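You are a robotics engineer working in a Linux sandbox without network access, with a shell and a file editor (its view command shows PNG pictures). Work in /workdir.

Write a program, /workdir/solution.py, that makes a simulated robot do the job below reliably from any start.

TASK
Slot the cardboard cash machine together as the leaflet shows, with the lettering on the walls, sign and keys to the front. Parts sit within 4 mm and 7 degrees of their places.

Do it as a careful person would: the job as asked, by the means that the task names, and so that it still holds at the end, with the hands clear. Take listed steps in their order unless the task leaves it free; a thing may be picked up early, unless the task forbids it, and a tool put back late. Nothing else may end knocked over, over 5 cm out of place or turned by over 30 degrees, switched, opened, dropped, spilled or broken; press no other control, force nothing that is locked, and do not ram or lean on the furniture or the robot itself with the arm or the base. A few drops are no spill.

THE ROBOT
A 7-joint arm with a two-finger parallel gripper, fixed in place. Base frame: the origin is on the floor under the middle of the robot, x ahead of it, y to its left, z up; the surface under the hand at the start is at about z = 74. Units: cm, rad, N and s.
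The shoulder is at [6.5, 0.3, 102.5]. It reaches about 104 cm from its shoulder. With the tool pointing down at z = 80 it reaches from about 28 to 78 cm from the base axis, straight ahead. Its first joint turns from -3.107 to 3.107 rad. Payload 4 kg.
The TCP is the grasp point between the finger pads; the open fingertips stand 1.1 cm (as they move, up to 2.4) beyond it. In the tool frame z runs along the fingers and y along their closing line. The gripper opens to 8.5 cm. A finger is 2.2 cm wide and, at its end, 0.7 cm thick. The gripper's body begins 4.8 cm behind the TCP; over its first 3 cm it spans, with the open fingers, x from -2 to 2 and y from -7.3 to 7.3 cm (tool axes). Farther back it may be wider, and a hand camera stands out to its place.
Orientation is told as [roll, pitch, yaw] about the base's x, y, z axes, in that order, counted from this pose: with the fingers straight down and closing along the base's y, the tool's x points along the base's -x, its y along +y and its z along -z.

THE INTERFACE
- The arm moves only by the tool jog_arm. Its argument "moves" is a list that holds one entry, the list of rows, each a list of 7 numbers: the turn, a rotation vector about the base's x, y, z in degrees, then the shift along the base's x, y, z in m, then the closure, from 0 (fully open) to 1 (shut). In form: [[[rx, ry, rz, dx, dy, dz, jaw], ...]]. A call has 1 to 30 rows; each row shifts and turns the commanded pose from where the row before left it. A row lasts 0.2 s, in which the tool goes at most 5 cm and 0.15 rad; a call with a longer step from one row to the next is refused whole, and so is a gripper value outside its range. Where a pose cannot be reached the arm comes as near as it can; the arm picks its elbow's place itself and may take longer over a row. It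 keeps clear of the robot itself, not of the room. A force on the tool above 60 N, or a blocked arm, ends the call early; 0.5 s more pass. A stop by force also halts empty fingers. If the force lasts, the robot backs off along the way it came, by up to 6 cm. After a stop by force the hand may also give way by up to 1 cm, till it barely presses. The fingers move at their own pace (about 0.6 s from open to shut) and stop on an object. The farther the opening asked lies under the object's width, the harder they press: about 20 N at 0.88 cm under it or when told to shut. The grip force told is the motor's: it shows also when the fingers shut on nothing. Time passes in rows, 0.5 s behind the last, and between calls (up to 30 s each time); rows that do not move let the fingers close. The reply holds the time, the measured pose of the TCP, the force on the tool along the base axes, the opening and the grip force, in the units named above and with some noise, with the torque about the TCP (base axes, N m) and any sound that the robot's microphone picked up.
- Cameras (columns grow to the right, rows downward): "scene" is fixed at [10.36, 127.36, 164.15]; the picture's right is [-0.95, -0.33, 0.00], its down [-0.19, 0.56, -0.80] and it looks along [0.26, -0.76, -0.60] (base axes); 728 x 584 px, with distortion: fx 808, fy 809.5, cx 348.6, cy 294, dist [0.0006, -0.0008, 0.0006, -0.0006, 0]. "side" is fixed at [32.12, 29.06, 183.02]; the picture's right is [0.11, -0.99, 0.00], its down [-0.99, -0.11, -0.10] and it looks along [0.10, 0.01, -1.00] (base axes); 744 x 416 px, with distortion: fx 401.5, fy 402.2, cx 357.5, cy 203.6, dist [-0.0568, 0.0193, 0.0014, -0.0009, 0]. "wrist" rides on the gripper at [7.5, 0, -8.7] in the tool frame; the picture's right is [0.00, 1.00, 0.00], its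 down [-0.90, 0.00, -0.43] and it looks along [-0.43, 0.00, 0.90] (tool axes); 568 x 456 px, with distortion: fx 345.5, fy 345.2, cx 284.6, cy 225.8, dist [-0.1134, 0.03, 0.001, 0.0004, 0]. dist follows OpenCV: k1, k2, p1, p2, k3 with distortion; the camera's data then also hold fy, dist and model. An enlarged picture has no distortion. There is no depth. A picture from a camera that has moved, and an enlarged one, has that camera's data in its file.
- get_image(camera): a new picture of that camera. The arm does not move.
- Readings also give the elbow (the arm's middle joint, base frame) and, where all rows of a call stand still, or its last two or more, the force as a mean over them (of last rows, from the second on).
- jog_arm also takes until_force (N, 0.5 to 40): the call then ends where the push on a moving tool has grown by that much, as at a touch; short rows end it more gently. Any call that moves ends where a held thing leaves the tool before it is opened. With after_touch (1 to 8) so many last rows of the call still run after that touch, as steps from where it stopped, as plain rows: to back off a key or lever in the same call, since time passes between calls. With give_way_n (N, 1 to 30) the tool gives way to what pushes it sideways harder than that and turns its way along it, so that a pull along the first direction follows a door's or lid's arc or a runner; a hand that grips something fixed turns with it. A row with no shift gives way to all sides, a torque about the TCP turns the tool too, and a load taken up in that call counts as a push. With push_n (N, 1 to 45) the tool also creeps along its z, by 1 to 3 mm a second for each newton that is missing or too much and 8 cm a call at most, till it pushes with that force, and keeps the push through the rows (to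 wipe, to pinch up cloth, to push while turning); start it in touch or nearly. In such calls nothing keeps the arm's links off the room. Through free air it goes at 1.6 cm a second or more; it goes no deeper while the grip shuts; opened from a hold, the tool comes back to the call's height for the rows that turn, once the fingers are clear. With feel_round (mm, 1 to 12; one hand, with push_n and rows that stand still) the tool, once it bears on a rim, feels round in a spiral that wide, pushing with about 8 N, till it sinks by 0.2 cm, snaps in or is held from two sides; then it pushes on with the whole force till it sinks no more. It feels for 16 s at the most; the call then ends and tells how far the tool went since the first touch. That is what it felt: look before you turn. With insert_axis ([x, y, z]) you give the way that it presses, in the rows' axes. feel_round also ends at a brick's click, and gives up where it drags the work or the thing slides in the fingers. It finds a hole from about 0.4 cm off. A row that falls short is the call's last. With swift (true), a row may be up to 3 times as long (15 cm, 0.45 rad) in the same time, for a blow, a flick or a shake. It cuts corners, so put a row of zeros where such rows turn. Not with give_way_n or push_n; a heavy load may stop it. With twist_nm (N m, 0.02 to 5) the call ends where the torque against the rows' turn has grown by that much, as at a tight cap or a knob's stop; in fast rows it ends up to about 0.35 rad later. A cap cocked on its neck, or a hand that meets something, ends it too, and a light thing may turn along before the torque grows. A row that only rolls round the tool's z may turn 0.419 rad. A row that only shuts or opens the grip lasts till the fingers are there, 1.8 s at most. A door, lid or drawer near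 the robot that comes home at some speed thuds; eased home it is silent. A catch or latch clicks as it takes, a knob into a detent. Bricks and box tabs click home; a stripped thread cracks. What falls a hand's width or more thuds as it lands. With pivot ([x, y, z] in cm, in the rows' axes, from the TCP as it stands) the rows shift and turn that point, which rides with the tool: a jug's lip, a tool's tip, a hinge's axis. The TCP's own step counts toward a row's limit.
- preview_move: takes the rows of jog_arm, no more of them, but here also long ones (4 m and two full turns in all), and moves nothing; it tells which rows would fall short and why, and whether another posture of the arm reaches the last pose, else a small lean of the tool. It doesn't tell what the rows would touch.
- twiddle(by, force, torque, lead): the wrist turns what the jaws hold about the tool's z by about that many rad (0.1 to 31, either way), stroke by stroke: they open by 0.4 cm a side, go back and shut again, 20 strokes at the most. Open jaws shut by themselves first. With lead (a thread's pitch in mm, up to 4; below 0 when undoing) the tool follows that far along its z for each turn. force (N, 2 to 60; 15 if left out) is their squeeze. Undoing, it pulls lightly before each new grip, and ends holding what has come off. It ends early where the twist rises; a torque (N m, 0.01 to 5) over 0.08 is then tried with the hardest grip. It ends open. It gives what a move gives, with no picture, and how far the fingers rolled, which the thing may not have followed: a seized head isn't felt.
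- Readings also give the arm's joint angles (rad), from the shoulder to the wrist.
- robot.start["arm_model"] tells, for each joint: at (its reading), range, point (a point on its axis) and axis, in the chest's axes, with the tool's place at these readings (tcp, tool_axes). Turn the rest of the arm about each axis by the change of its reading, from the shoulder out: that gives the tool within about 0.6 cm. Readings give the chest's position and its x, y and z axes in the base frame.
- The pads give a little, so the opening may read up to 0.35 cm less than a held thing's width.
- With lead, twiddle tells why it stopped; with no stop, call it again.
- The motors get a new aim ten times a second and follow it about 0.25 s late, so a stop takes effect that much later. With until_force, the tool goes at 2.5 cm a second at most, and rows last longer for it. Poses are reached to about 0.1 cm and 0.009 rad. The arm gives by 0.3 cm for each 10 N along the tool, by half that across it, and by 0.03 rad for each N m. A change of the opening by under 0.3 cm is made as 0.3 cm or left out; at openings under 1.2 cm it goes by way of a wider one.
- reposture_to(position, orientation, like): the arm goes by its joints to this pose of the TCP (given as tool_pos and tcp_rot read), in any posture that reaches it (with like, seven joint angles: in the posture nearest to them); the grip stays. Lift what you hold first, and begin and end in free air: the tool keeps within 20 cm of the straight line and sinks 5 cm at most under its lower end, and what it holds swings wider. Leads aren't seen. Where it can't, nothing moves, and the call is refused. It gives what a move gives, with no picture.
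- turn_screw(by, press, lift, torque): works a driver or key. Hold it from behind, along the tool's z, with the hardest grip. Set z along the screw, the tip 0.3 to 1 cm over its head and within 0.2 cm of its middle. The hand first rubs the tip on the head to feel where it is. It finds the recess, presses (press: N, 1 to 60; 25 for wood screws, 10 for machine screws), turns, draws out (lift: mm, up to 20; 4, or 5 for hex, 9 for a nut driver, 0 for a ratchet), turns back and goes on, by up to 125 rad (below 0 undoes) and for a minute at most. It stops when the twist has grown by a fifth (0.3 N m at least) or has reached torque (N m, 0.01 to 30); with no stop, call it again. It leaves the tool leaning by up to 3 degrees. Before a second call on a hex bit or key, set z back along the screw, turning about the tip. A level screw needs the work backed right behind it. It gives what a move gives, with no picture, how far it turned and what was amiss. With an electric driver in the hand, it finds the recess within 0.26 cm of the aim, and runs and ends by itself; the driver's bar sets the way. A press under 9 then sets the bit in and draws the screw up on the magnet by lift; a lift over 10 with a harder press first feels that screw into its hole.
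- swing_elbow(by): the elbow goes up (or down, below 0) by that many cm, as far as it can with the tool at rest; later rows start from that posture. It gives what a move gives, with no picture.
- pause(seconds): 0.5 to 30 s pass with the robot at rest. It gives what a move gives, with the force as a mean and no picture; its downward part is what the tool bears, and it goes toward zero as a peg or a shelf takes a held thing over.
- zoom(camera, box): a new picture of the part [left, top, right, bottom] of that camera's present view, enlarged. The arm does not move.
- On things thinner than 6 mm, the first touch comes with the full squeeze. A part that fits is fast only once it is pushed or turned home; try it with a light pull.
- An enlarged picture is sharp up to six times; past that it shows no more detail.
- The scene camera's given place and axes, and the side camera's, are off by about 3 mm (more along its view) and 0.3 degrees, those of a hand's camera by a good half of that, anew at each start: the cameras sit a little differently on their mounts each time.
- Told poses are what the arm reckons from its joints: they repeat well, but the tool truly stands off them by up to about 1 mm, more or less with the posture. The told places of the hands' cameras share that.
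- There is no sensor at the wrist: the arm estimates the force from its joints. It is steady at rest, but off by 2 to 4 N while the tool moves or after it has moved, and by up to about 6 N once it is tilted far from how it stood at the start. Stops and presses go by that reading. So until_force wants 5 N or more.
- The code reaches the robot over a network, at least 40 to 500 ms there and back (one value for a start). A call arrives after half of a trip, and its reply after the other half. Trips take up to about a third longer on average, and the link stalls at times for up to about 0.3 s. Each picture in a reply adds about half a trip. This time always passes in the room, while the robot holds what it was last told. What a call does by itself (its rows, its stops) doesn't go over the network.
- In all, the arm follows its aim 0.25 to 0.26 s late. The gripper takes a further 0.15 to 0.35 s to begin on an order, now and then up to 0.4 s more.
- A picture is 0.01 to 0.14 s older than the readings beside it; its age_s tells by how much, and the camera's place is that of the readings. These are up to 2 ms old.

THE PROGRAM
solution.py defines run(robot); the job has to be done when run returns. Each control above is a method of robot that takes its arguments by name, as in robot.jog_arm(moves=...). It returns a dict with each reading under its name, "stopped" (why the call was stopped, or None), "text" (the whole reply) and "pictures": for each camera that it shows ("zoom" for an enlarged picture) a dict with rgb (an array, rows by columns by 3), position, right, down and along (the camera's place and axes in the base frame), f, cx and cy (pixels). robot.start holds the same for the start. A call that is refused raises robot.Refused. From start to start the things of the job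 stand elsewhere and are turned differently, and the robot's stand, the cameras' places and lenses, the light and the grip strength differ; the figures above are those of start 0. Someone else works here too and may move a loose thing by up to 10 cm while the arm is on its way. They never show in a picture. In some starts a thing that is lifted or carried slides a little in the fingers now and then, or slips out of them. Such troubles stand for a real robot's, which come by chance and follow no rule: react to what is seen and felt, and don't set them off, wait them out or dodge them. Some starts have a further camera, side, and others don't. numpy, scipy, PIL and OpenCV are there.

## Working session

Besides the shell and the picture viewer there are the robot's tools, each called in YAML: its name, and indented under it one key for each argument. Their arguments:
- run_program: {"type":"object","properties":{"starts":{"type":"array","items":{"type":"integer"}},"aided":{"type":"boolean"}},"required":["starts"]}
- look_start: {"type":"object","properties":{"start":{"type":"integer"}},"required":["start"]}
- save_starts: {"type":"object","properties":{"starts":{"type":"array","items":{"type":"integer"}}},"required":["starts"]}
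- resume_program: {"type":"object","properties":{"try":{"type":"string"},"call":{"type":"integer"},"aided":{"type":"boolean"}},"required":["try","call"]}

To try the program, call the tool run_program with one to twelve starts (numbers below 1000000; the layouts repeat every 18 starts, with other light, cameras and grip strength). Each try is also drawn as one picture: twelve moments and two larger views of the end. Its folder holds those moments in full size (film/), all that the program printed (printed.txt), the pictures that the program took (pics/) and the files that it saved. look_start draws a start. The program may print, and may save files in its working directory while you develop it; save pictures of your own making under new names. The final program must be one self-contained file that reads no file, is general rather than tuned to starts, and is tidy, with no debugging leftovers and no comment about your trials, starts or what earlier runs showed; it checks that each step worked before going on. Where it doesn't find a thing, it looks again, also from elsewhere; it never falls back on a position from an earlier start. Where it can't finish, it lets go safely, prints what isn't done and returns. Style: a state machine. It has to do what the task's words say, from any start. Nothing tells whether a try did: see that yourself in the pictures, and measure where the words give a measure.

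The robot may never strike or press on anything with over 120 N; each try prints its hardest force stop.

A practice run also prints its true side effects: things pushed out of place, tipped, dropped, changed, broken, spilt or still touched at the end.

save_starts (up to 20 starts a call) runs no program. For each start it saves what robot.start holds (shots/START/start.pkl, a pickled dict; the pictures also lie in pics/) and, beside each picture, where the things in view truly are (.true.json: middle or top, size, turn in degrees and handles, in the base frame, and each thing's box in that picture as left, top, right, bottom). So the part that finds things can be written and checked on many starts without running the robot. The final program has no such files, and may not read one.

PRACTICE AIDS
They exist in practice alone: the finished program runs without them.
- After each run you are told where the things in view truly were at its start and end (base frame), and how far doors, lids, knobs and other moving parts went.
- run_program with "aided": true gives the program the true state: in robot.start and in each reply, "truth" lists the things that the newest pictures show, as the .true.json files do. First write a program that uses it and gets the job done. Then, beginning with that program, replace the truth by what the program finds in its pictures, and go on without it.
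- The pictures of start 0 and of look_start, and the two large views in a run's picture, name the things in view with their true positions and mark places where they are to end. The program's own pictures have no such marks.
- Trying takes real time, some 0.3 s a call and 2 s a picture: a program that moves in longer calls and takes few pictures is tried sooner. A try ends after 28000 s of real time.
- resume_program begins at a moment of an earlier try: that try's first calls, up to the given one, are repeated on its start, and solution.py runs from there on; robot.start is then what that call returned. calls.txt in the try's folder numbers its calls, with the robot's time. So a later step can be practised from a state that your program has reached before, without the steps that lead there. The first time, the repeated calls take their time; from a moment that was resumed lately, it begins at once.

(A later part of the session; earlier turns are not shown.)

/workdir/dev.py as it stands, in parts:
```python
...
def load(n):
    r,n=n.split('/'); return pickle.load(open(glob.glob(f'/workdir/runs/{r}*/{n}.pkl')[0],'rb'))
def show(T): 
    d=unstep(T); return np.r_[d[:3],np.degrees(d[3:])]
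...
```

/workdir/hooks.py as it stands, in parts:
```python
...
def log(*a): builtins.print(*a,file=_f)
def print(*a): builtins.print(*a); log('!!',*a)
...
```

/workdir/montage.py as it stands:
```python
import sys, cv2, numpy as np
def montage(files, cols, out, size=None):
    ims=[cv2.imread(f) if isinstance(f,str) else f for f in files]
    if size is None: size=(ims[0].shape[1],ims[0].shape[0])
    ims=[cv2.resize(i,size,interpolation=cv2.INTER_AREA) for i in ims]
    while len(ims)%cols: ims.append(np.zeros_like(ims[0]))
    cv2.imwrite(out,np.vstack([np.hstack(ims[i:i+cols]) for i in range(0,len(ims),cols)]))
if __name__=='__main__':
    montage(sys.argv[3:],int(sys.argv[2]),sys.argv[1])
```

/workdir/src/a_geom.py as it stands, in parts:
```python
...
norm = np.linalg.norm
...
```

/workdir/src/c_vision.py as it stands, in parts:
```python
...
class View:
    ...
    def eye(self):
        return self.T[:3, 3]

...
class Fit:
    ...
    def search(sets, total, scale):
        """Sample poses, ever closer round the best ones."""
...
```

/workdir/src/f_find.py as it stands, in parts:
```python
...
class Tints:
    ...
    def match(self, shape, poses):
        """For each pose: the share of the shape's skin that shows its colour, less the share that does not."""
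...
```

run_program:
  starts: [0,5,3,9]

```text
start 0: the program ran to its end; ended at 866 s after 698 calls; force stops 0; side effects: none; picture: runs/014_start0/film.png
truly, at the start (base frame, cm): yellow motor middle [34.4, 25.8, 75.7], turned 2.0 degrees; red battery middle [34.0, -4.7, 77.2], turned -123.0 degrees; card sleeve middle [34.4, 4.8, 77.5], turned 61.0 degrees; white receipt roll middle [34.0, 9.9, 76.3], turned -178.0 degrees; roller bearer middle [40.0, 58.5, 77.4], turned 0.0 degrees; roller bearer middle [40.0, 54.3, 77.4], turned 0.0 degrees; note roller middle [37.0, 46.5, 76.3], turned 0.0 degrees; note roller middle [42.0, 46.5, 76.3], turned 0.0 degrees; play money bundle middle [36.6, 33.0, 75.4], turned 117.0 degrees; side wall middle [43.0, 67.5, 82.9], turned 0.0 degrees; side wall middle [43.0, 63.0, 82.9], turned 0.0 degrees; front wall middle [55.0, 0.0, 77.8], turned -90.0 degrees; back wall middle [65.0, 0.0, 81.8], turned -90.0 degrees; screen panel middle [60.0, 0.0, 78.8], turned -90.0 degrees; deck panel middle [60.8, 57.5, 77.0], turned -90.0 degrees; key block middle [33.3, 18.5, 75.4], turned -102.0 degrees
truly, at the end (base frame, cm): yellow motor middle [52.3, 25.9, 76.9], turned 0.0 degrees; red battery middle [59.6, 24.9, 78.4], turned -90.0 degrees; card sleeve middle [52.3, 22.7, 78.7], turned 91.0 degrees; white receipt roll middle [59.9, 31.9, 78.1], turned -126.0 degrees; roller bearer middle [52.9, 35.8, 78.0], turned 0.0 degrees; roller bearer middle [52.9, 28.6, 78.0], turned 0.0 degrees; note roller middle [55.2, 32.1, 79.0], turned 180.0 degrees; note roller middle [50.8, 32.1, 79.0], turned 180.0 degrees; play money bundle middle [53.0, 32.1, 80.5], turned 90.0 degrees; side wall middle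 [55.1, 37.5, 83.5], turned 0.0 degrees; side wall middle [55.1, 20.5, 83.5], turned 0.0 degrees; front wall middle [48.6, 29.0, 79.6], turned -90.0 degrees; back wall middle [61.8, 29.0, 83.6], turned -90.0 degrees; screen panel middle [58.1, 29.0, 86.6], turned -90.0 degrees; deck panel middle [52.0, 29.0, 83.6], turned -90.0 degrees; key block middle [52.3, 29.6, 83.6], turned -88.0 degrees
deck: the machine is not where it was
deck: it has been shifted
card: something has been moved
card: something has been moved
card: something has been moved
sign: something has been moved
sign: it has been shifted
sign: something has been moved
fitted 19 sim 866.1 real 2048

start 5: the program ran to its end; ended at 353 s after 260 calls; force stops 0; side effects: none; picture: runs/014_start5/film.png
truly, at the start (base frame, cm): yellow motor middle [34.2, -9.5, 75.7], turned 179.0 degrees; red battery middle [36.4, 9.3, 77.2], turned 77.0 degrees; card sleeve middle [36.8, 2.0, 77.5], turned -5.0 degrees; white receipt roll middle [32.0, 7.7, 75.5], turned 74.0 degrees; roller bearer middle [40.0, 58.5, 77.4], turned 0.0 degrees; roller bearer middle [40.0, 54.3, 77.4], turned 0.0 degrees; note roller middle [37.0, 46.5, 76.3], turned 0.0 degrees; note roller middle [42.0, 46.5, 76.3], turned 0.0 degrees; play money bundle middle [35.6, 34.7, 75.4], turned 74.0 degrees; side wall middle [43.0, 67.5, 82.9], turned 0.0 degrees; side wall middle [43.0, 63.0, 82.9], turned 0.0 degrees; front wall middle [55.0, 0.0, 77.8], turned -90.0 degrees; back wall middle [65.0, 0.0, 81.8], turned -90.0 degrees; screen panel middle [60.0, 0.0, 78.8], turned -90.0 degrees; deck panel middle [60.8, 57.5, 77.0], turned -90.0 degrees; key block middle [32.5, 17.4, 75.2], turned 111.0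 degrees
truly, at the end (base frame, cm): yellow motor middle [52.3, 25.9, 76.9], turned 0.0 degrees; red battery middle [59.6, 25.0, 78.4], turned 90.0 degrees; card sleeve middle [52.2, 22.6, 78.7], turned 90.0 degrees; white receipt roll middle [59.9, 31.9, 78.1], turned -32.0 degrees; roller bearer middle [40.0, 58.5, 77.4], turned 0.0 degrees; roller bearer middle [52.8, 28.6, 78.0], turned 0.0 degrees; note roller middle [55.1, 32.1, 78.2], turned -10.0 degrees; note roller middle [42.0, 46.5, 76.3], turned 0.0 degrees; play money bundle middle [35.6, 34.7, 75.4], turned 74.0 degrees; side wall middle [43.0, 67.5, 82.9], turned 0.0 degrees; side wall middle [43.0, 63.0, 82.9], turned 0.0 degrees; front wall middle [55.0, 0.0, 77.8], turned -90.0 degrees; back wall middle [65.0, 0.0, 81.8], turned -90.0 degrees; screen panel middle [60.0, 0.0, 78.8], turned -90.0 degrees; deck panel middle [60.9, 57.5, 77.0], turned -90.0 degrees; key block middle [32.4, 17.4, 75.2], turned 111.0 degrees
left bearer: something has been moved
left bearer: there is no way to take hold of it
left bearer: there is no way to take hold of it
back roller: the machine is not where it was
back roller: the machine is not where it was
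back roller: the machine is not where it was
fitted 6 sim 353.3 real 639

start 3: the program ran to its end; ended at 889 s after 618 calls; force stops 0; side effects: cm screen is still touched; picture: runs/014_start3/film.png
truly, at the start (base frame, cm): yellow motor middle [32.8, -1.0, 75.6], turned -131.0 degrees; red battery middle [39.8, -3.9, 77.2], turned 39.0 degrees; card sleeve middle [35.5, -13.9, 77.5], turned -146.0 degrees; white receipt roll middle [36.8, 15.9, 76.3], turned -84.0 degrees; roller bearer middle [40.0, 53.5, 77.4], turned 0.0 degrees; roller bearer middle [40.0, 49.3, 77.4], turned 0.0 degrees; note roller middle [37.0, 41.5, 76.3], turned 0.0 degrees; note roller middle [42.0, 41.5, 76.3], turned 0.0 degrees; play money bundle middle [38.7, 29.5, 75.4], turned 0.0 degrees; side wall middle [43.0, 62.5, 82.9], turned 0.0 degrees; side wall middle [43.0, 58.0, 82.9], turned 0.0 degrees; front wall middle [55.0, -5.0, 77.8], turned -90.0 degrees; back wall middle [65.0, -5.0, 81.8], turned -90.0 degrees; screen panel middle [60.0, -5.0, 78.8], turned -90.0 degrees; deck panel middle [60.8, 52.5, 77.0], turned -90.0 degrees; key block middle [37.2, 20.9, 75.4], turned 2.0 degrees
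truly, at the end (base frame, cm): yellow motor middle [52.1, 21.0, 76.9], turned 0.0 degrees; red battery middle [59.4, 20.1, 78.4], turned 90.0 degrees; card sleeve middle [52.1, 17.8, 78.7], turned -90.0 degrees; white receipt roll middle [59.7, 27.2, 78.1], turned 88.0 degrees; roller bearer middle [52.7, 30.9, 78.0], turned 0.0 degrees; roller bearer middle [52.7, 23.7, 78.0], turned 0.0 degrees; note roller middle [54.9, 27.2, 79.0], turned -180.0 degrees; note roller middle [50.6, 27.2, 79.0], turned -180.0 degrees; play money bundle middle [53.0, 27.4, 80.5], turned -90.0 degrees; side wall middle [54.9, 32.6, 83.5], turned 0.0 degrees; side wall middle [54.9, 15.6, 83.5], turned 0.0 degrees; front wall middle [48.4, 24.0, 79.6], turned -90.0 degrees; back wall middle [61.5, 24.1, 83.6], turned -90.0 degrees; screen panel middle [57.7, 25.0, 95.7], turned -90.0 degrees; deck panel middle [60.8, 52.5, 77.0], turned -90.0 degrees; key block middle [37.2, 20.9, 75.4], turned 2.0 degrees
motor: it does not sit in its place
solution.py:845: RuntimeWarning: divide by zero encountered in scalar divide
  under = min(under * FIRM / self.squeeze, under + 0.5)
fitted 13 sim 889.4 real 2160

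start 9: the program ran to its end; ended at 952 s after 610 calls; force stops 0; side effects: cm side1 is still touched; picture: runs/014_start9/film.png
truly, at the start (base frame, cm): yellow motor middle [33.6, -6.3, 75.7], turned -171.0 degrees; red battery middle [40.6, 4.2, 77.2], turned 52.0 degrees; card sleeve middle [40.1, -11.0, 77.5], turned 165.0 degrees; white receipt roll middle [35.5, 7.4, 76.3], turned -56.0 degrees; roller bearer middle [40.0, 58.5, 77.4], turned 0.0 degrees; roller bearer middle [40.0, 54.3, 77.4], turned 0.0 degrees; note roller middle [37.0, 46.5, 76.3], turned 0.0 degrees; note roller middle [42.0, 46.5, 76.3], turned 0.0 degrees; play money bundle middle [35.0, 34.8, 75.4], turned -79.0 degrees; side wall middle [43.0, 67.5, 82.9], turned 0.0 degrees; side wall middle [43.0, 63.0, 82.9], turned 0.0 degrees; front wall middle [55.0, 0.0, 77.8], turned -90.0 degrees; back wall middle [65.0, 0.0, 81.8], turned -90.0 degrees; screen panel middle [60.0, 0.0, 78.8], turned -90.0 degrees; deck panel middle [60.8, 57.5, 77.0], turned -90.0 degrees; key block middle [36.8, 25.4, 75.4], turned -81.0 degrees
truly, at the end (base frame, cm): yellow motor middle [52.3, 26.0, 76.9], turned 0.0 degrees; red battery middle [59.7, 25.1, 78.4], turned 90.0 degrees; card sleeve middle [52.4, 22.7, 78.7], turned -90.0 degrees; white receipt roll middle [60.0, 32.0, 78.1], turned -14.0 degrees; roller bearer middle [52.9, 35.9, 78.0], turned 0.0 degrees; roller bearer middle [52.9, 28.6, 78.0], turned 0.0 degrees; note roller middle [55.2, 32.3, 79.0], turned 0.0 degrees; note roller middle [50.8, 32.3, 79.0], turned 0.0 degrees; play money bundle middle [53.1, 32.1, 80.5], turned -90.0 degrees; side wall middle [43.0, 67.5, 82.9], turned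 0.0 degrees; side wall middle [43.4, 63.0, 84.7], turned 0.0 degrees; front wall middle [55.0, 0.0, 77.8], turned -90.0 degrees; back wall middle [65.0, 0.0, 81.8], turned -90.0 degrees; screen panel middle [60.0, 0.0, 78.8], turned -90.0 degrees; deck panel middle [60.9, 57.5, 77.0], turned -90.0 degrees; key block middle [36.8, 25.4, 75.4], turned -81.0 degrees
battery: it does not go in
solution.py:845: RuntimeWarning: divide by zero encountered in scalar divide
  under = min(under * FIRM / self.squeeze, under + 0.5)
card sleeve: it does not go in
right side wall: it does not go in
right side wall: it does not go in
fitted 9 sim 951.7 real 2108
```

View /workdir/runs/014_start0/film.png

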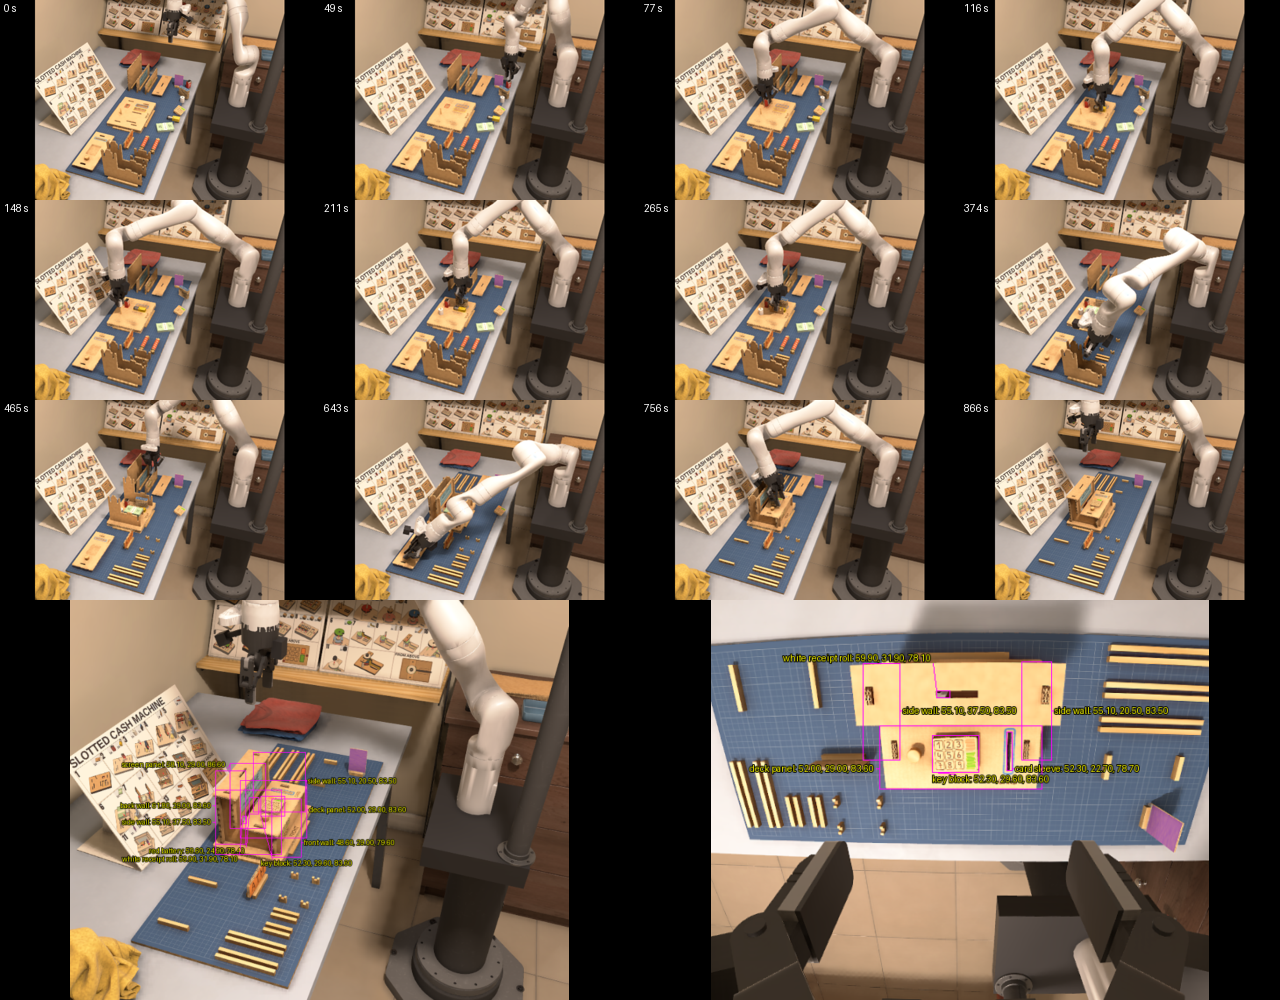

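```bash
cd /workdir && cat > brief.py <<'E'
import sys,re,glob
# one line per part: presses (contact offsets), looks, time, seated
for d in sorted(sum((glob.glob('runs/'+a) for a in sys.argv[1:]),[])):
    print('###',d); part=None; row=''; t0=0; st=''
    for l in open(d+'/dev.txt'):
        m=re.match(r'== (.*):(\w+) call (\d+) real (\d+)',l)
        if m:
            st=m[2]
            if st=='plan' and m[1]!=part:
                if part: print(f'{part[:11]:11} @{c0} {int(m[4])-t0}s',row[:330])
                part=m[1]; row=''; t0=int(m[4]); c0=m[3]
            if st=='align': row+=' L'
            tl=int(m[4])
        elif l.startswith('!!'): row+=' !'+l.split(':')[-1].strip()[:26]+'!'
        elif 'seated' in l: row+=' S'+re.sub(r'\s+',' ',l[l.index('['):].strip().replace('0.','.'))
        elif st=='insert' and ' un=' in l:
            o=re.search(r'off \[(.*?)\]',l)[1].split(); row+=' ('+','.join(str(round(float(x)*100)) for x in o)+')'
        if 'heard' in l: row+=' H:'+l.split('heard:')[1].strip()
    print(f'{part[:11]:11} @{c0} {tl-t0}s',row[:330])
E
python brief.py '014*'
```

```text
### runs/014_start0
battery     @29 89s  L (-1,4,59) (4,-8,61) (-10,0,61) L (-3,5,62) (2,-4,60) (11,9,5) S[ .02 -.07 -.06 -.05 -.28 -179.77]
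motor       @61 89s  L (0,-2,70) (5,2,70) (-9,3,70) L (0,-6,60) (-3,8,62) (10,1,61) L (2,-11,61) (-16,-6,65) (4,19,5) S[ .06 -.03 -.03 1.52 -.48 -.16]
receipt rol @99 54s  L (-3,5,27) (3,3,5) S[ .01 -.12 .01 -.11 .06 59.10]
card sleeve @120 178s  L (-7,-1,56) (6,3,57) (-3,0,56) L (7,-7,64) (-2,10,63) (-5,-10,63) L (5,-2,62) (-11,9,60) (10,10,63) L (-12,-10,60) (11,-6,60) (9,-26,61) L (5,14,61) (-18,8,62) (22,-6,62) L (-7,-25,60) (-8,28,1) S[ .00 .04 .00 -.16 -.55 .51]
right beare @180 81s  L (1,6,122) (0,-9,120) (-3,5,121) L (-6,2,121) (8,-7,120) (1,21,7) S[ .08 -.04 -.04 .77 .45 -.12]
left bearer @210 84s  L (0,-1,123) (1,6,124) (3,-3,122) L (5,-14,123) (-3,19,8) S[ .08 -.07 -.01 -.18 -.10 .06]
back roller @239 45s  L (-3,6,6) S[ .06 -.12 -.00 .32 -.01 .20]
front rolle @259 53s  L (-6,1,10) S[ .05 -.02 .10 .74 .83 .16]
money       @279 49s  L (4,-2,-3) S[ -.07 -.07 .03 -.15 .11 179.87]
right side  @298 179s  L (-1,0,122) (-4,-1,122) (0,23,106) L (1,3,131) (-3,-8,129) (3,12,129) L (0,-14,130) (-10,10,129) (1,-23,129) L (19,2,126) (9,-11,128) (22,18,128) L (-32,-6,124) (-7,34,8) S[ .00 -.11 .00 .11 -.29 .01]
left side w @350 59s  L (-4,3,1) S[-.01 .04 .07 -.25 .06 .45]
front wall  @369 75s  L (-5,3,531) (-6,6,256) (-11,9,3) S[.05 .05 .11 .00 .42 .03]
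back wall   @391 80s  L (4,-1,973) (-3,-3,366) (1,4,-1) S[ .13 -.12 -.11 .53 -.11 .04]
screen      @413 72s  L (-5,-2,362) (1,10,16) S[ .09 -.04 -.09 .04 .61 .17]
deck        @433 394s  L (-5,11,100) (3,-5,99) (0,-3,98) L (2,7,104) (-4,-15,106) (-9,3,106) L (20,11,67) (21,7,67) (1,24,67) (-1,27,67) (20,-22,68) (19,-15,68) L (-21,4,124) (-6,-19,120) (8,17,122) L (-14,-21,139) (-21,-13,123) (4,-30,163) (-8,-27,145) (-13,-18,137) (-3,-29,151) (-8,-20,137) L !the machine is not where i! (-4,1,40) (4,10,34) (-7,-7,
card        @539 66s  !something has been moved! !something has been moved! !something has been moved! !!! SKIP!
key block   @587 247s  L (-4,7,71) (4,-2,59) (-5,7,56) (-4,5,56) (-5,-2,56) (-6,-1,56) L (6,-1,38) (-11,-5,39) (15,3,35) L (4,12,35) (-3,-16,35) (5,-4,32) L (-11,19,45) (-11,0,42) (8,-12,37) L (7,12,17) (-18,6,39) (10,-6,31) L (-19,-12,31) (13,14,3) S[ .15 .14 -.03 .37 -2.85 2.07]
roof        @650 37s  L (-3,7,-5) S[ .06 -.15 -.10 -.20 -.31 -.14]
sign        @668 57s  !something has been moved! !it has been shifted! !something has been moved! !!! SKIP!
### runs/014_start3
battery     @28 101s  L (2,2,61) (-5,-1,62) (5,-6,60) L (5,9,65) (-9,0,66) (0,-12,66) L (-12,5,64) (16,4,5) S[ -.05 -.00 -.05 -.13 -1.10 179.39]
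motor       @65 162s  L (8,2,12) !it does not sit in its pla! L (-2,-8,67) (8,11,67) (-5,-2,66) L (7,-1,67) (-3,3,65) (-2,5,65) L (18,0,67) (1,-11,67) (-12,5,67) L (-8,-13,67) (-6,20,68) (11,-10,7) S[-.06 .06 .02 .13 .64 .00]
receipt rol @131 63s  L (8,-13,26) (1,-13,3) S[ -.06 .06 .01 .14 .30 179.67]
card sleeve @152 166s  L (7,2,74) (-8,-7,75) (1,4,72) L (1,-2,65) (-7,10,64) (0,-16,64) L (7,-7,58) (-18,3,60) (14,5,58) L (-7,5,62) (9,16,61) (-10,-9,59) L (15,-17,3) S[ -.05 -.01 .05 .21 .50 -179.75]
right beare @206 128s  L (-2,6,122) (2,-3,121) (9,-11,104) L (-2,10,117) (4,0,118) (-16,-20,119) L (-4,11,114) (0,-9,111) (0,29,114) L (7,13,123) (17,-24,11) S[-.05 -.09 .09 .25 -.35 -.17]
left bearer @251 139s  L (-3,-3,120) (7,7,119) (2,-4,119) L (-11,2,119) (6,-6,116) (-2,17,118) L (10,-20,81) (9,-18,4) S[-.01 .01 .01 -.01 -.15 -.05]
back roller @288 52s  L (11,4,16) S[-.05 -.06 .06 .35 .11 .21]
front rolle @309 49s  L (13,-3,12) S[-.03 -.11 .05 .36 -.32 .08]
money       @331 45s  L (10,2,0) S[ .07 .16 -.01 .00 -.46 179.73]
right side  @351 162s  L (2,2,122) (1,-1,122) (0,-16,108) L (-3,15,120) (2,-7,122) (-8,6,121) L (4,13,127) (-7,-14,126) (9,3,128) L (-2,27,127) (9,-25,11) S[-.09 -.09 .08 .09 -.06 .12]
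left side w @396 247s  L (10,0,127) (-7,-5,126) (-1,14,125) L (-3,-1,124) (4,-10,124) (-6,5,122) L (-10,-18,134) (10,17,134) (13,-19,135) L (-17,26,129) (11,8,128) (-17,6,127) L (7,-30,106) (0,27,124) (-18,-7,124) L (21,-9,122) (-19,-24,123) (-18,16,122) L (17,29,130) (27,8,127) (3,-29,14) S[-.06 -.10 -.01 .08 -.02 -.01]
front wall  @466 73s  L (-3,-2,168) (8,8,-4) S[-.09 .10 .05 .33 1.07 .12]
back wall   @487 371s  L (-2,-5,965) (7,1,368) (-9,-2,290) (12,2,291) (-11,-1,295) (-3,1,294) (-20,-6,294) (-17,-4,293) L (12,-21,1095) (13,-12,1090) (5,13,1099) (10,13,1096) (1,30,1103) (-1,19,1100) L (20,-19,1087) (29,-12,1078) (-7,-5,1093) (-32,-23,485) (-4,-16,278) (2,-17,278) (-23,5,279) (-20,5,279) L (-15,-19,948) (-28,-18,352) (-12,-19,307) (-
screen      @550 289s  L (-3,-4,422) (-4,-4,110) (-3,-4,30) (-2,-9,31) (2,7,32) (-2,4,29) (14,4,29) (11,5,28) L (-9,9,606) (-4,6,606) (11,-17,605) (4,-9,608) (-25,-9,606) (-17,-7,605) L (-6,13,600) (-10,13,599) (23,-10,601) (27,-10,601) (14,28,599) (16,32,599) L (0,-30,594) (-1,-29,594) (-13,17,591) (-17,19,591) (20,7,592) (20,6,591) L (-23,-25,763) 
### runs/014_start5
battery     @28 55s  L (2,-1,64) (1,-2,64) (-6,5,4) S[ .05 .08 -.08 1.05 -4.23 179.66]
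motor       @50 45s  L (2,0,-8) S[ .01 -.01 -.00 -.10 1.84 .13]
receipt rol @69 59s  L (1,2,7) (4,1,6) S[ .03 -.12 .00 -.15 .04 .26]
card sleeve @92 181s  L (1,0,56) (3,-1,56) (-9,9,54) L (-5,-1,57) (6,3,58) (2,-8,58) L (5,21,60) (-11,-9,57) (-5,11,53) L (14,3,60) (10,-13,60) (-18,-2,58) L (-9,-13,58) (10,9,60) (22,-11,60) L (-6,-21,60) (-18,12,1) S[ -.01 -.05 .00 .89 .01 -179.79]
right beare @153 54s  L (-6,10,85) (-7,11,1) S[ .16 -.08 -.09 .40 -.68 -.16]
left bearer @173 52s  !something has been moved! !there is no way to take ho! !there is no way to take ho! !!! SKIP!
back roller @196 135s  L !the machine is not where i! (-2,6,50) (-3,1,-1) L !the machine is not where i! (-1,0,55) (1,0,56) (-2,1,54) (-1,0,53) (-1,-8,53) (-3,-8,51) L !the machine is not where i!
### runs/014_start9
battery     @29 355s  L (0,-1,60) (3,1,60) (0,-1,60) L (3,-3,50) (-6,10,50) (-13,-8,48) L (7,9,50) (2,-14,52) (-9,8,51) L (13,4,51) (18,-14,51) (-14,-5,53) L (12,26,53) (-6,-27,52) (-6,26,53) L (-25,7,54) (24,6,54) (2,-17,54) L (13,17,54) (10,-7,54) (-11,5,55) L !it does not go in! (-1,-4,-1) L (-3,-2,62) (4,3,64) (1,-6,65) L (-5,0,59) (0,12,58) (15
motor       @140 58s  L (2,3,1) S[-.02 .05 -.04 -.27 .66 .10]
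receipt rol @159 78s  L (3,1,377) (-6,-2,370) (-17,4,-3) S[ .04 -.07 -.02 .09 .18 .56]
card sleeve @182 458s  L (-4,3,61) (7,-6,62) (-1,0,61) L (6,5,60) (-7,2,60) (-3,-11,62) L (1,10,58) (-9,-10,58) (10,7,59) L (-16,17,57) (9,-10,57) (-14,-5,58) L (0,26,59) (21,-4,60) (10,-25,60) L (-14,16,59) (16,7,56) (-21,3,50) L (-6,-27,59) (13,20,60) (-27,-13,60) L !it does not go in! (2,0,6) L (2,-2,62) (-10,5,61) (1,0,63) L (-12,-4,61) (18,-4,61
right beare @313 88s  L (-16,5,86) (-13,4,90) (15,-9,115) (-11,6,99) L (-13,-3,78) (-14,-1,-11) S[ .11 -.06 -.04 .03 .10 -.05]
left bearer @343 160s  L (3,-4,105) (-8,12,91) (5,-11,111) L (5,9,113) (-4,-10,113) (2,6,113) L (2,0,106) (-5,-30,109) (-1,29,111) L (-21,3,-5) S[ .04 -.04 .00 .13 .06 .41]
back roller @387 52s  L (-2,2,9) S[.04 .09 .03 .29 .87 .13]
front rolle @407 58s  L (-7,-3,13) S[.06 .14 .09 .34 .10 .06]
money       @429 53s  L (0,6,3) S[ .11 -.11 .01 .18 .51 179.79]
right side  @449 676s  L (-2,5,110) (-2,-10,109) (0,6,109) L (7,-1,101) (-19,-2,77) (-19,-1,76) (16,-11,102) L (1,8,107) (3,28,108) (-4,-24,109) L (-6,11,106) (-7,-11,105) (8,26,107) L (24,12,104) (-23,18,103) (7,-28,105) L (6,-2,106) (-21,-20,106) (19,-15,107) L (-9,32,100) (23,-4,102) (-21,-4,84) (-19,1,77) L !it does not go in! (-1,1,-14) L (0,6,1
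```

```bash
cd /workdir && cat > t16.py <<'E'
from dev import *
import re,sys
for r in sys.argv[1:]:
    L=pickle.load(open(f'runs/{r}/log.pkl','rb')); pos={}
    for l in open(f'runs/{r}/dev.txt'):
        m=re.match(r'\s+(\d+) jog.* t [\d.]+ (\[.*?\]) F',l)
        if m: pos[int(m[1])]=np.array(eval(m[2]))
    print(r,show(L['mounts']['wrist']))
    D=[(m['tool'][:3,3]-pos[m['call']-1]) for m in L['views'] if m['name']=='wrist' and m['call']-1 in pos]
    print(np.mean(D,0),np.std(D,0),np.abs(D).max(0))
E
python t16.py 014_start0 014_start3; awk '/right bearer:plan/{p=1} /left bearer:plan/{p=0} p' runs/014_start0/dev.txt | cut -c1-170 | sed 's/  */ /g'
```

```text
014_start0 [ 0.137  0.119  0.558  0.005 -0.047  0.055]
[ 0.054 -0.148 -0.03 ] [0.058 0.054 0.025] [0.155 0.227 0.094]
014_start3 [ 0.084  0.066 -0.05   0.188  0.048 -0.123]
[-0.169  0.078 -0.   ] [0.06  0.089 0.028] [0.258 0.219 0.07 ]
== right bearer:plan call 180 real 465
 choose_grasp c0.68 w0.6 o1.6 r1.7 tcp[-0.02 0.00 2.67] z[-0.00 0.00 -1.00] cam[ 1.00 0.00 -0.00] 1s
== right bearer:approach call 180 real 466
 182 jog 11 t 235.4 [39.91, 54.42, 84.3] F [0.1, -1.3, 1.9] w 1.61 0.1 q [1.0, 1.0, 0.0, 1.0, -0.0, 1.2, -1.0] 3s 
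 fit BEARER [183] [ 0.01 -0.09 -0.02 0.78 -0.11 0.59] 0.90/0.56 161 sd [0.02 0.01 0.03]
 like 0.69
 fit MONEY [184] [-0.00 -0.04 0.01 0.09 -0.20 -0.29] 1.00/0.78 120 sd [0.02 0.10 0.09]
 like 1.06
 fit KEYS [184] [-0.11 0.07 0.08 -0.06 0.14 0.50] 0.98/0.71 120 sd [0.02 0.11 0.09]
 like 1.06
== right bearer:grip call 184 real 473
 185 jog 1 t 236.7 [40.02, 54.13, 83.84] F [-1.1, -0.5, 1.2] w 1.61 0.0 1s 
 186 jog 8 un=7 t 238.8 [39.97, 54.05, 80.37] F [-1.8, -0.4, 1.4] w 1.61 0.1 2s 
 187 jog 1 un=7 t 239.6 [39.94, 54.06, 79.98] F [-1.0, -0.1, 0.0] w 1.61 0.0 1s 
 188 jog 1 t 240.8 [40.06, 54.14, 79.99] F [0.0, 0.9, 0.7] w 0.59 19.0 3s 
 189 jog 2 t 241.7 off [-12.76 25.74 1.24] rot [ 0.93 -0.11 0.22] F [-0.9, -0.2, -0.8] w 0.59 18.6 3s 
== right bearer:carry call 189 real 483
 191 jog 13 t 245.0 off [-0.09 -0.09 2.22] rot [-0.27 0.06 0.10] F [-0.9, -0.8, 1.1] w 0.59 19.4 q [0.5, 0.8, -0.0, 1.4, 0.0, 0.9, -0.6] 6s 
== right bearer:align call 191 real 489
 fit group [192] [ 0.06 -0.04 -0.01 0.04 0.04 0.03] 1.00/0.73 90 sd [0.01 0.01 0.01]
 fit group [193] [ 0.04 -0.23 -0.25 -0.13 0.09 -0.11] 1.00/0.76 274 sd [0.03 0.07 0.07]
 fit BEARER [192, 193] [ 0.04 -0.10 0.03 0.14 0.10 0.00] 0.91/0.55 448 sd [0.01 0.00 0.01]
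 fit BEARER [192, 193] [ 0.04 -0.10 0.03 0.16 0.07 0.03] 0.91/0.55 448 sd [0.01 0.00 0.01]
 fit BEARER [192, 193] [ 0.00 -0.01 -0.01 0.05 0.03 -0.07] 0.91/0.57 448 sd [0.00 0.00 0.01]
== right bearer:insert call 193 real 492
 194 jog 2 t 246.5 off [-0.04 0.20 1.66] rot [-0.11 0.29 0.01] F [-1.0, -0.6, 1.7] w 0.59 18.8 2s 
 195 jog 2 t 247.4 off [0.07 0.03 1.65] rot [-0.11 0.18 0.01] F [-1.2, -0.1, 0.1] w 0.59 18.6 2s 
 196 jog 14 un=6 t 249.4 off [0.01 0.06 1.22] rot [-0.11 0.18 0.01] F [-2.1, 0.0, 0.8] w 0.59 18.7 5s stopped in row 7: the force on the tool changed stopped in row 
 197 jog 15 un=6 t 251.6 off [-0.00 -0.09 1.20] rot [-0.11 0.18 0.01] F [-1.5, -1.7, 0.9] w 0.59 18.8 7s stopped in row 8: the force on the tool changed stopped in 
 198 jog 15 un=6 t 254.0 off [-0.03 0.05 1.21] rot [-0.11 0.18 0.01] F [-0.3, -0.6, 0.9] w 0.59 19.2 6s stopped in row 9: the force on the tool changed stopped in 
 199 jog 1 t 254.8 off [-0.06 0.01 1.92] rot [-0.11 0.18 0.01] F [-1.4, -0.1, -0.3] w 0.59 19.0 2s 
== right bearer:align call 199 real 516
 fit group [200] [ 0.05 -0.05 -0.02 0.01 0.05 0.11] 1.00/0.73 78 sd [0.01 0.01 0.01]
 fit group [201] [ 0.06 -0.22 -0.22 -0.11 0.08 -0.17] 1.00/0.76 272 sd [0.03 0.07 0.07]
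 fit BEARER [200, 201] [ 0.01 -0.11 -0.06 0.11 0.13 0.06] 0.90/0.55 442 sd [0.01 0.00 0.01]
 fit BEARER [200, 201] [ 0.01 -0.11 -0.06 0.12 0.15 0.08] 0.89/0.55 442 sd [0.01 0.00 0.01]
 fit BEARER [200, 201] [ 0.00 -0.01 -0.01 0.04 0.17 -0.09] 0.94/0.58 448 sd [0.01 0.00 0.01]
== right bearer:insert call 201 real 518
 202 jog 2 t 256.3 off [-0.05 0.17 1.64] rot [ 0.09 0.00 -0.08] F [-1.5, 0.1, 0.2] w 0.59 18.6 2s 
 203 jog 2 t 257.2 off [ 0.07 -0.08 1.59] rot [ 0.09 0.12 -0.20] F [-0.7, 0.3, 0.7] w 0.59 18.5 1s 
 204 jog 13 un=6 t 259.1 off [-0.06 0.02 1.21] rot [ 0.09 0.12 -0.08] F [-1.3, -0.8, 1.6] w 0.59 19.1 4s stopped in row 6: the force on the tool changed stopped in 
 205 jog 15 un=6 t 261.6 off [ 0.08 -0.07 1.20] rot [ 0.09 0.12 -0.08] F [-1.3, 1.1, 0.6] w 0.59 18.6 6s stopped in row 9: the force on the tool changed stopped in r
 206 jog 15 un=6 t 265.3 off [0.01 0.21 0.07] rot [ 0.09 0.12 -0.08] F [-1.3, -0.5, 1.8] w 0.59 18.5 8s stopped in row 15: the force on the tool changed stopped in row
== right bearer:release call 206 real 539
 207 jog 1 t 266.4 off [0.01 0.21 0.06] rot [ 0.09 0.12 -0.08] F [-1.1, -0.3, 1.1] w 1.67 0.2 3s 
 208 jog 3 t 267.6 [52.86, 28.52, 84.88] F [-2.3, -0.9, 0.6] w 1.67 0.0 1s 
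== right bearer:verify call 208 real 544
 fit group [209] [ 0.09 -0.02 0.13 0.00 0.02 0.18] 1.00/0.71 72 sd [0.01 0.01 0.02]
 fit group [210] [ 0.02 -0.27 -0.39 -0.15 0.13 -0.25] 1.00/0.80 258 sd [0.03 0.07 0.07]
 fit BEARER [209, 210] [ 0.02 -0.20 -0.08 0.66 0.28 -0.14] 0.92/0.56 407 sd [0.01 0.01 0.01]
 seated right bearer [ 0.08 -0.04 -0.04 0.77 0.45 -0.12]
== right bearer:choose call 210 real 546
```

```bash
cd /workdir && cat > t16.py <<'E'
from dev import *
import re,sys
for r in sys.argv[1:]:
    L=pickle.load(open(f'runs/{r}/log.pkl','rb')); pos={}
    for l in open(f'runs/{r}/dev.txt'):
        m=re.match(r'\s+(\d+) jog.* t [\d.]+ (\[.*?\]) F',l)
        if m: pos[int(m[1])]=np.array(eval(m[2]))
    print(r)
    M=[m for m in L['views'] if m['name']=='wrist' and m['call']-1 in pos]
    D=[m['tool'][:3,:3].T@(m['tool'][:3,3]-pos[m['call']-1]) for m in M]
    print(np.mean(D,0),np.std(D,0),np.abs(D).max(0))
    for m,d in list(zip(M,D))[:22:2]: print(m['call'],m['label'],m['tool'][:3,3].round(0),m['tool'][:3,0].round(1),d,m['tool'][:3,:3]@d)
E
python t16.py 014_start0 014_start3; cat start0/pics/000_wrist.json; cat runs/014_start0/pics/192*.json
```

```text
014_start0
[0.011 0.153 0.034] [0.065 0.055 0.025] [0.128 0.242 0.095]
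4 :survey [56. 28. 94.] [-0.  1. -0.] [-0.099  0.096  0.01 ] [ 0.097 -0.098 -0.01 ]
10 :survey [55. 29. 94.] [ 1.  0. -0.] [0.034 0.187 0.055] [ 0.034 -0.186 -0.055]
19 battery:scan [37. 24. 96.] [ 1. -0. -0.] [0.062 0.179 0.029] [ 0.061 -0.179 -0.03 ]
25 battery:scan [37. -1. 96.] [ 1.  0. -0.] [0.044 0.164 0.032] [ 0.044 -0.164 -0.031]
32 battery:approach [34. -5. 84.] [-0.5 -0.8  0. ] [0.078 0.017 0.017] [-0.057 -0.056 -0.017]
64 motor:approach [33. 26. 81.] [1. 0. 0.] [0.06  0.205 0.041] [ 0.068 -0.203 -0.04 ]
102 receipt roll:approach [34. 10. 82.] [ 0.3 -1.  -0. ] [0.085 0.16  0.054] [-0.132 -0.123 -0.055]
123 card sleeve:approach [34.  5. 85.] [ 0.9 -0.5 -0. ] [0.08  0.14  0.015] [ 0.002 -0.161 -0.016]
183 right bearer:approach [40. 54. 84.] [ 1. -0.  0.] [0.042 0.22  0.016] [ 0.041 -0.22  -0.017]
213 left bearer:approach [37. 58. 84.] [1.  0.  0.1] [0.07 0.2  0.04] [ 0.076 -0.199 -0.03 ]
242 back roller:approach [37. 46. 81.] [-0.  1. -0.] [-0.059  0.128  0.025] [ 0.129 -0.059 -0.025]
014_start3
[-0.143 -0.119 -0.008] [0.078 0.071 0.034] [0.258 0.215 0.103]
3 :survey [55. 23. 94.] [0. 1. 0.] [-0.031 -0.215  0.016] [-0.216 -0.031 -0.015]
9 :survey [54. 24. 94.] [ 1. -0.  0.] [-0.211 -0.14   0.001] [-0.21   0.141 -0.002]
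18 battery:scan [37. 20. 96.] [ 1. -0. -0.] [-0.229 -0.166 -0.006] [-0.228  0.167  0.006]
24 battery:scan [37. -5. 96.] [1. 0. 0.] [-0.202 -0.138  0.008] [-0.202  0.138 -0.01 ]
31 battery:approach [40. -3. 84.] [ 0.8  0.6 -0.1] [-0.123 -0.169 -0.043] [-0.197  0.056  0.058]
68 motor:approach [34.  2. 82.] [ 0.7  0.7 -0.2] [-0.135 -0.172 -0.024] [-0.217  0.033  0.008]
88 motor:approach [50. 21. 82.] [1.  0.  0.1] [-0.217 -0.096  0.002] [-0.217  0.094 -0.015]
134 receipt roll:approach [37. 16. 82.] [-0.3  1.   0. ] [ 0.016 -0.151 -0.   ] [-0.15  -0.027 -0.   ]
155 card sleeve:approach [ 35. -14.  85.] [ 0.6 -0.8 -0. ] [-0.248 -0.024  0.043] [-0.119  0.219 -0.043]
209 right bearer:approach [41. 49. 84.] [ 1. -0.  0.] [-0.185 -0.129  0.015] [-0.184  0.13  -0.014]
254 left bearer:approach [37. 54. 84.] [ 1.  -0.   0.1] [-0.219 -0.1    0.042] [-0.211  0.101 -0.07 ]
{"position": [36.11, -1.52, 114.62], "right": [0.001, 1.0, -0.0004], "down": [0.9018, -0.0007, 0.4322], "along": [0.4322, -0.0007, -0.9018], "f": 345.5, "cx": 284.6, "cy": 225.8, "fy": 345.2, "dist": [-0.1134, 0.03, 0.001, 0.0004, 0], "model": "radial", "age_s": 0.04}cat: 'runs/014_start0/pics/192*.json': No such file or directory
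```

```bash
cd /workdir && cat > t16.py <<'E'
from dev import *
import re,sys
for r in sys.argv[1:]:
    L=pickle.load(open(f'runs/{r}/log.pkl','rb')); pos={}
    for l in open(f'runs/{r}/dev.txt'):
        m=re.match(r'\s+(\d+) jog.* t [\d.]+ (\[.*?\]) F',l)
        if m: pos[int(m[1])]=np.array(eval(m[2]))
    M=[m for m in L['views'] if m['name']=='wrist' and m['call']-1 in pos]
    A=np.vstack([np.c_[m['tool'][:3,:3],np.eye(3),np.cross(Z,m['tool'][:3,3]-(50,20,85))] for m in M]); y=np.concatenate([m['tool'][:3,3]-pos[m['call']-1] for m in M])
    for n in (6,7):
        x=np.linalg.lstsq(A[:,:n],y,rcond=None)[0]; res=(y-A[:,:n]@x).reshape(-1,3)
        print(r,len(M),x[:6],x[6:]*1000,'res',res.std(0),abs(res).max(0))
    for m,e in zip(M,res):
        if norm(e)>.06: print('   ',m['call'],m['label'],m['tool'][:3,3].round(0),e)
E
python t16.py 014_start0 014_start3 014_start5 014_start9
```

```text
014_start0 65 [ 0.008  0.091  0.103  0.027 -0.097  0.071] [] res [0.02  0.021 0.024] [0.074 0.057 0.059]
014_start0 65 [ 0.008  0.091  0.102  0.027 -0.097  0.07 ] [-0.01] res [0.02  0.021 0.024] [0.074 0.057 0.059]
    102 receipt roll:approach [34. 10. 82.] [-0.074  0.004 -0.023]
    119 receipt roll:verify [60. 32. 84.] [0.038 0.057 0.033]
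    262 front roller:approach [42. 46. 82.] [-0.053 -0.038 -0.05 ]
    692 sign:approach [50. 49. 83.] [ 0.    -0.04  -0.059]
014_start3 37 [-0.104 -0.062  0.077 -0.109  0.068  0.079] [] res [0.023 0.018 0.029] [0.045 0.047 0.06 ]
014_start3 37 [-0.104 -0.063  0.086 -0.109  0.068  0.088] [0.195] res [0.022 0.018 0.029] [0.045 0.046 0.06 ]
    6 :survey [55. 25. 94.] [-0.028 -0.01   0.053]
    64 battery:verify [59. 21. 85.] [ 0.045 -0.02  -0.037]
    151 receipt roll:verify [60. 27. 84.] [-0.03  -0.009  0.053]
    254 left bearer:approach [37. 54. 84.] [-0.004 -0.028 -0.06 ]
    334 money:approach [39. 30. 80.] [-0.043  0.004 -0.06 ]
    399 left side wall:approach [42. 63. 88.] [-0.026 -0.01   0.058]
014_start5 27 [ 0.081  0.06   0.174  0.067 -0.071  0.18 ] [] res [0.025 0.022 0.023] [0.085 0.06  0.044]
014_start5 27 [ 0.081  0.06   0.167  0.067 -0.072  0.174] [-0.088] res [0.025 0.022 0.023] [0.083 0.06  0.044]
    31 battery:approach [37.  9. 84.] [-0.083  0.023 -0.014]
    156 right bearer:approach [40. 54. 84.] [-0.034 -0.06  -0.023]
    199 back roller:approach [37. 46. 82.] [-0.022 -0.054 -0.042]
014_start9 31 [ 0.142  0.037  0.083  0.11  -0.031  0.06 ] [] res [0.026 0.03  0.025] [0.07  0.08  0.049]
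014_start9 31 [ 0.142  0.037  0.065  0.109 -0.032  0.042] [-0.223] res [0.025 0.03  0.025] [0.068 0.079 0.048]
    22 battery:scan [37. 12. 96.] [-0.068  0.079 -0.03 ]
    32 battery:approach [41.  4. 84.] [0.046 0.044 0.032]
    452 right side wall:approach [42. 63. 87.] [-0.04  -0.04  -0.033]
    528 right side wall:approach [42. 63. 87.] [ 0.018 -0.076 -0.026]
    604 right side wall:approach [42. 63. 87.] [ 0.026 -0.065  0.024]
```

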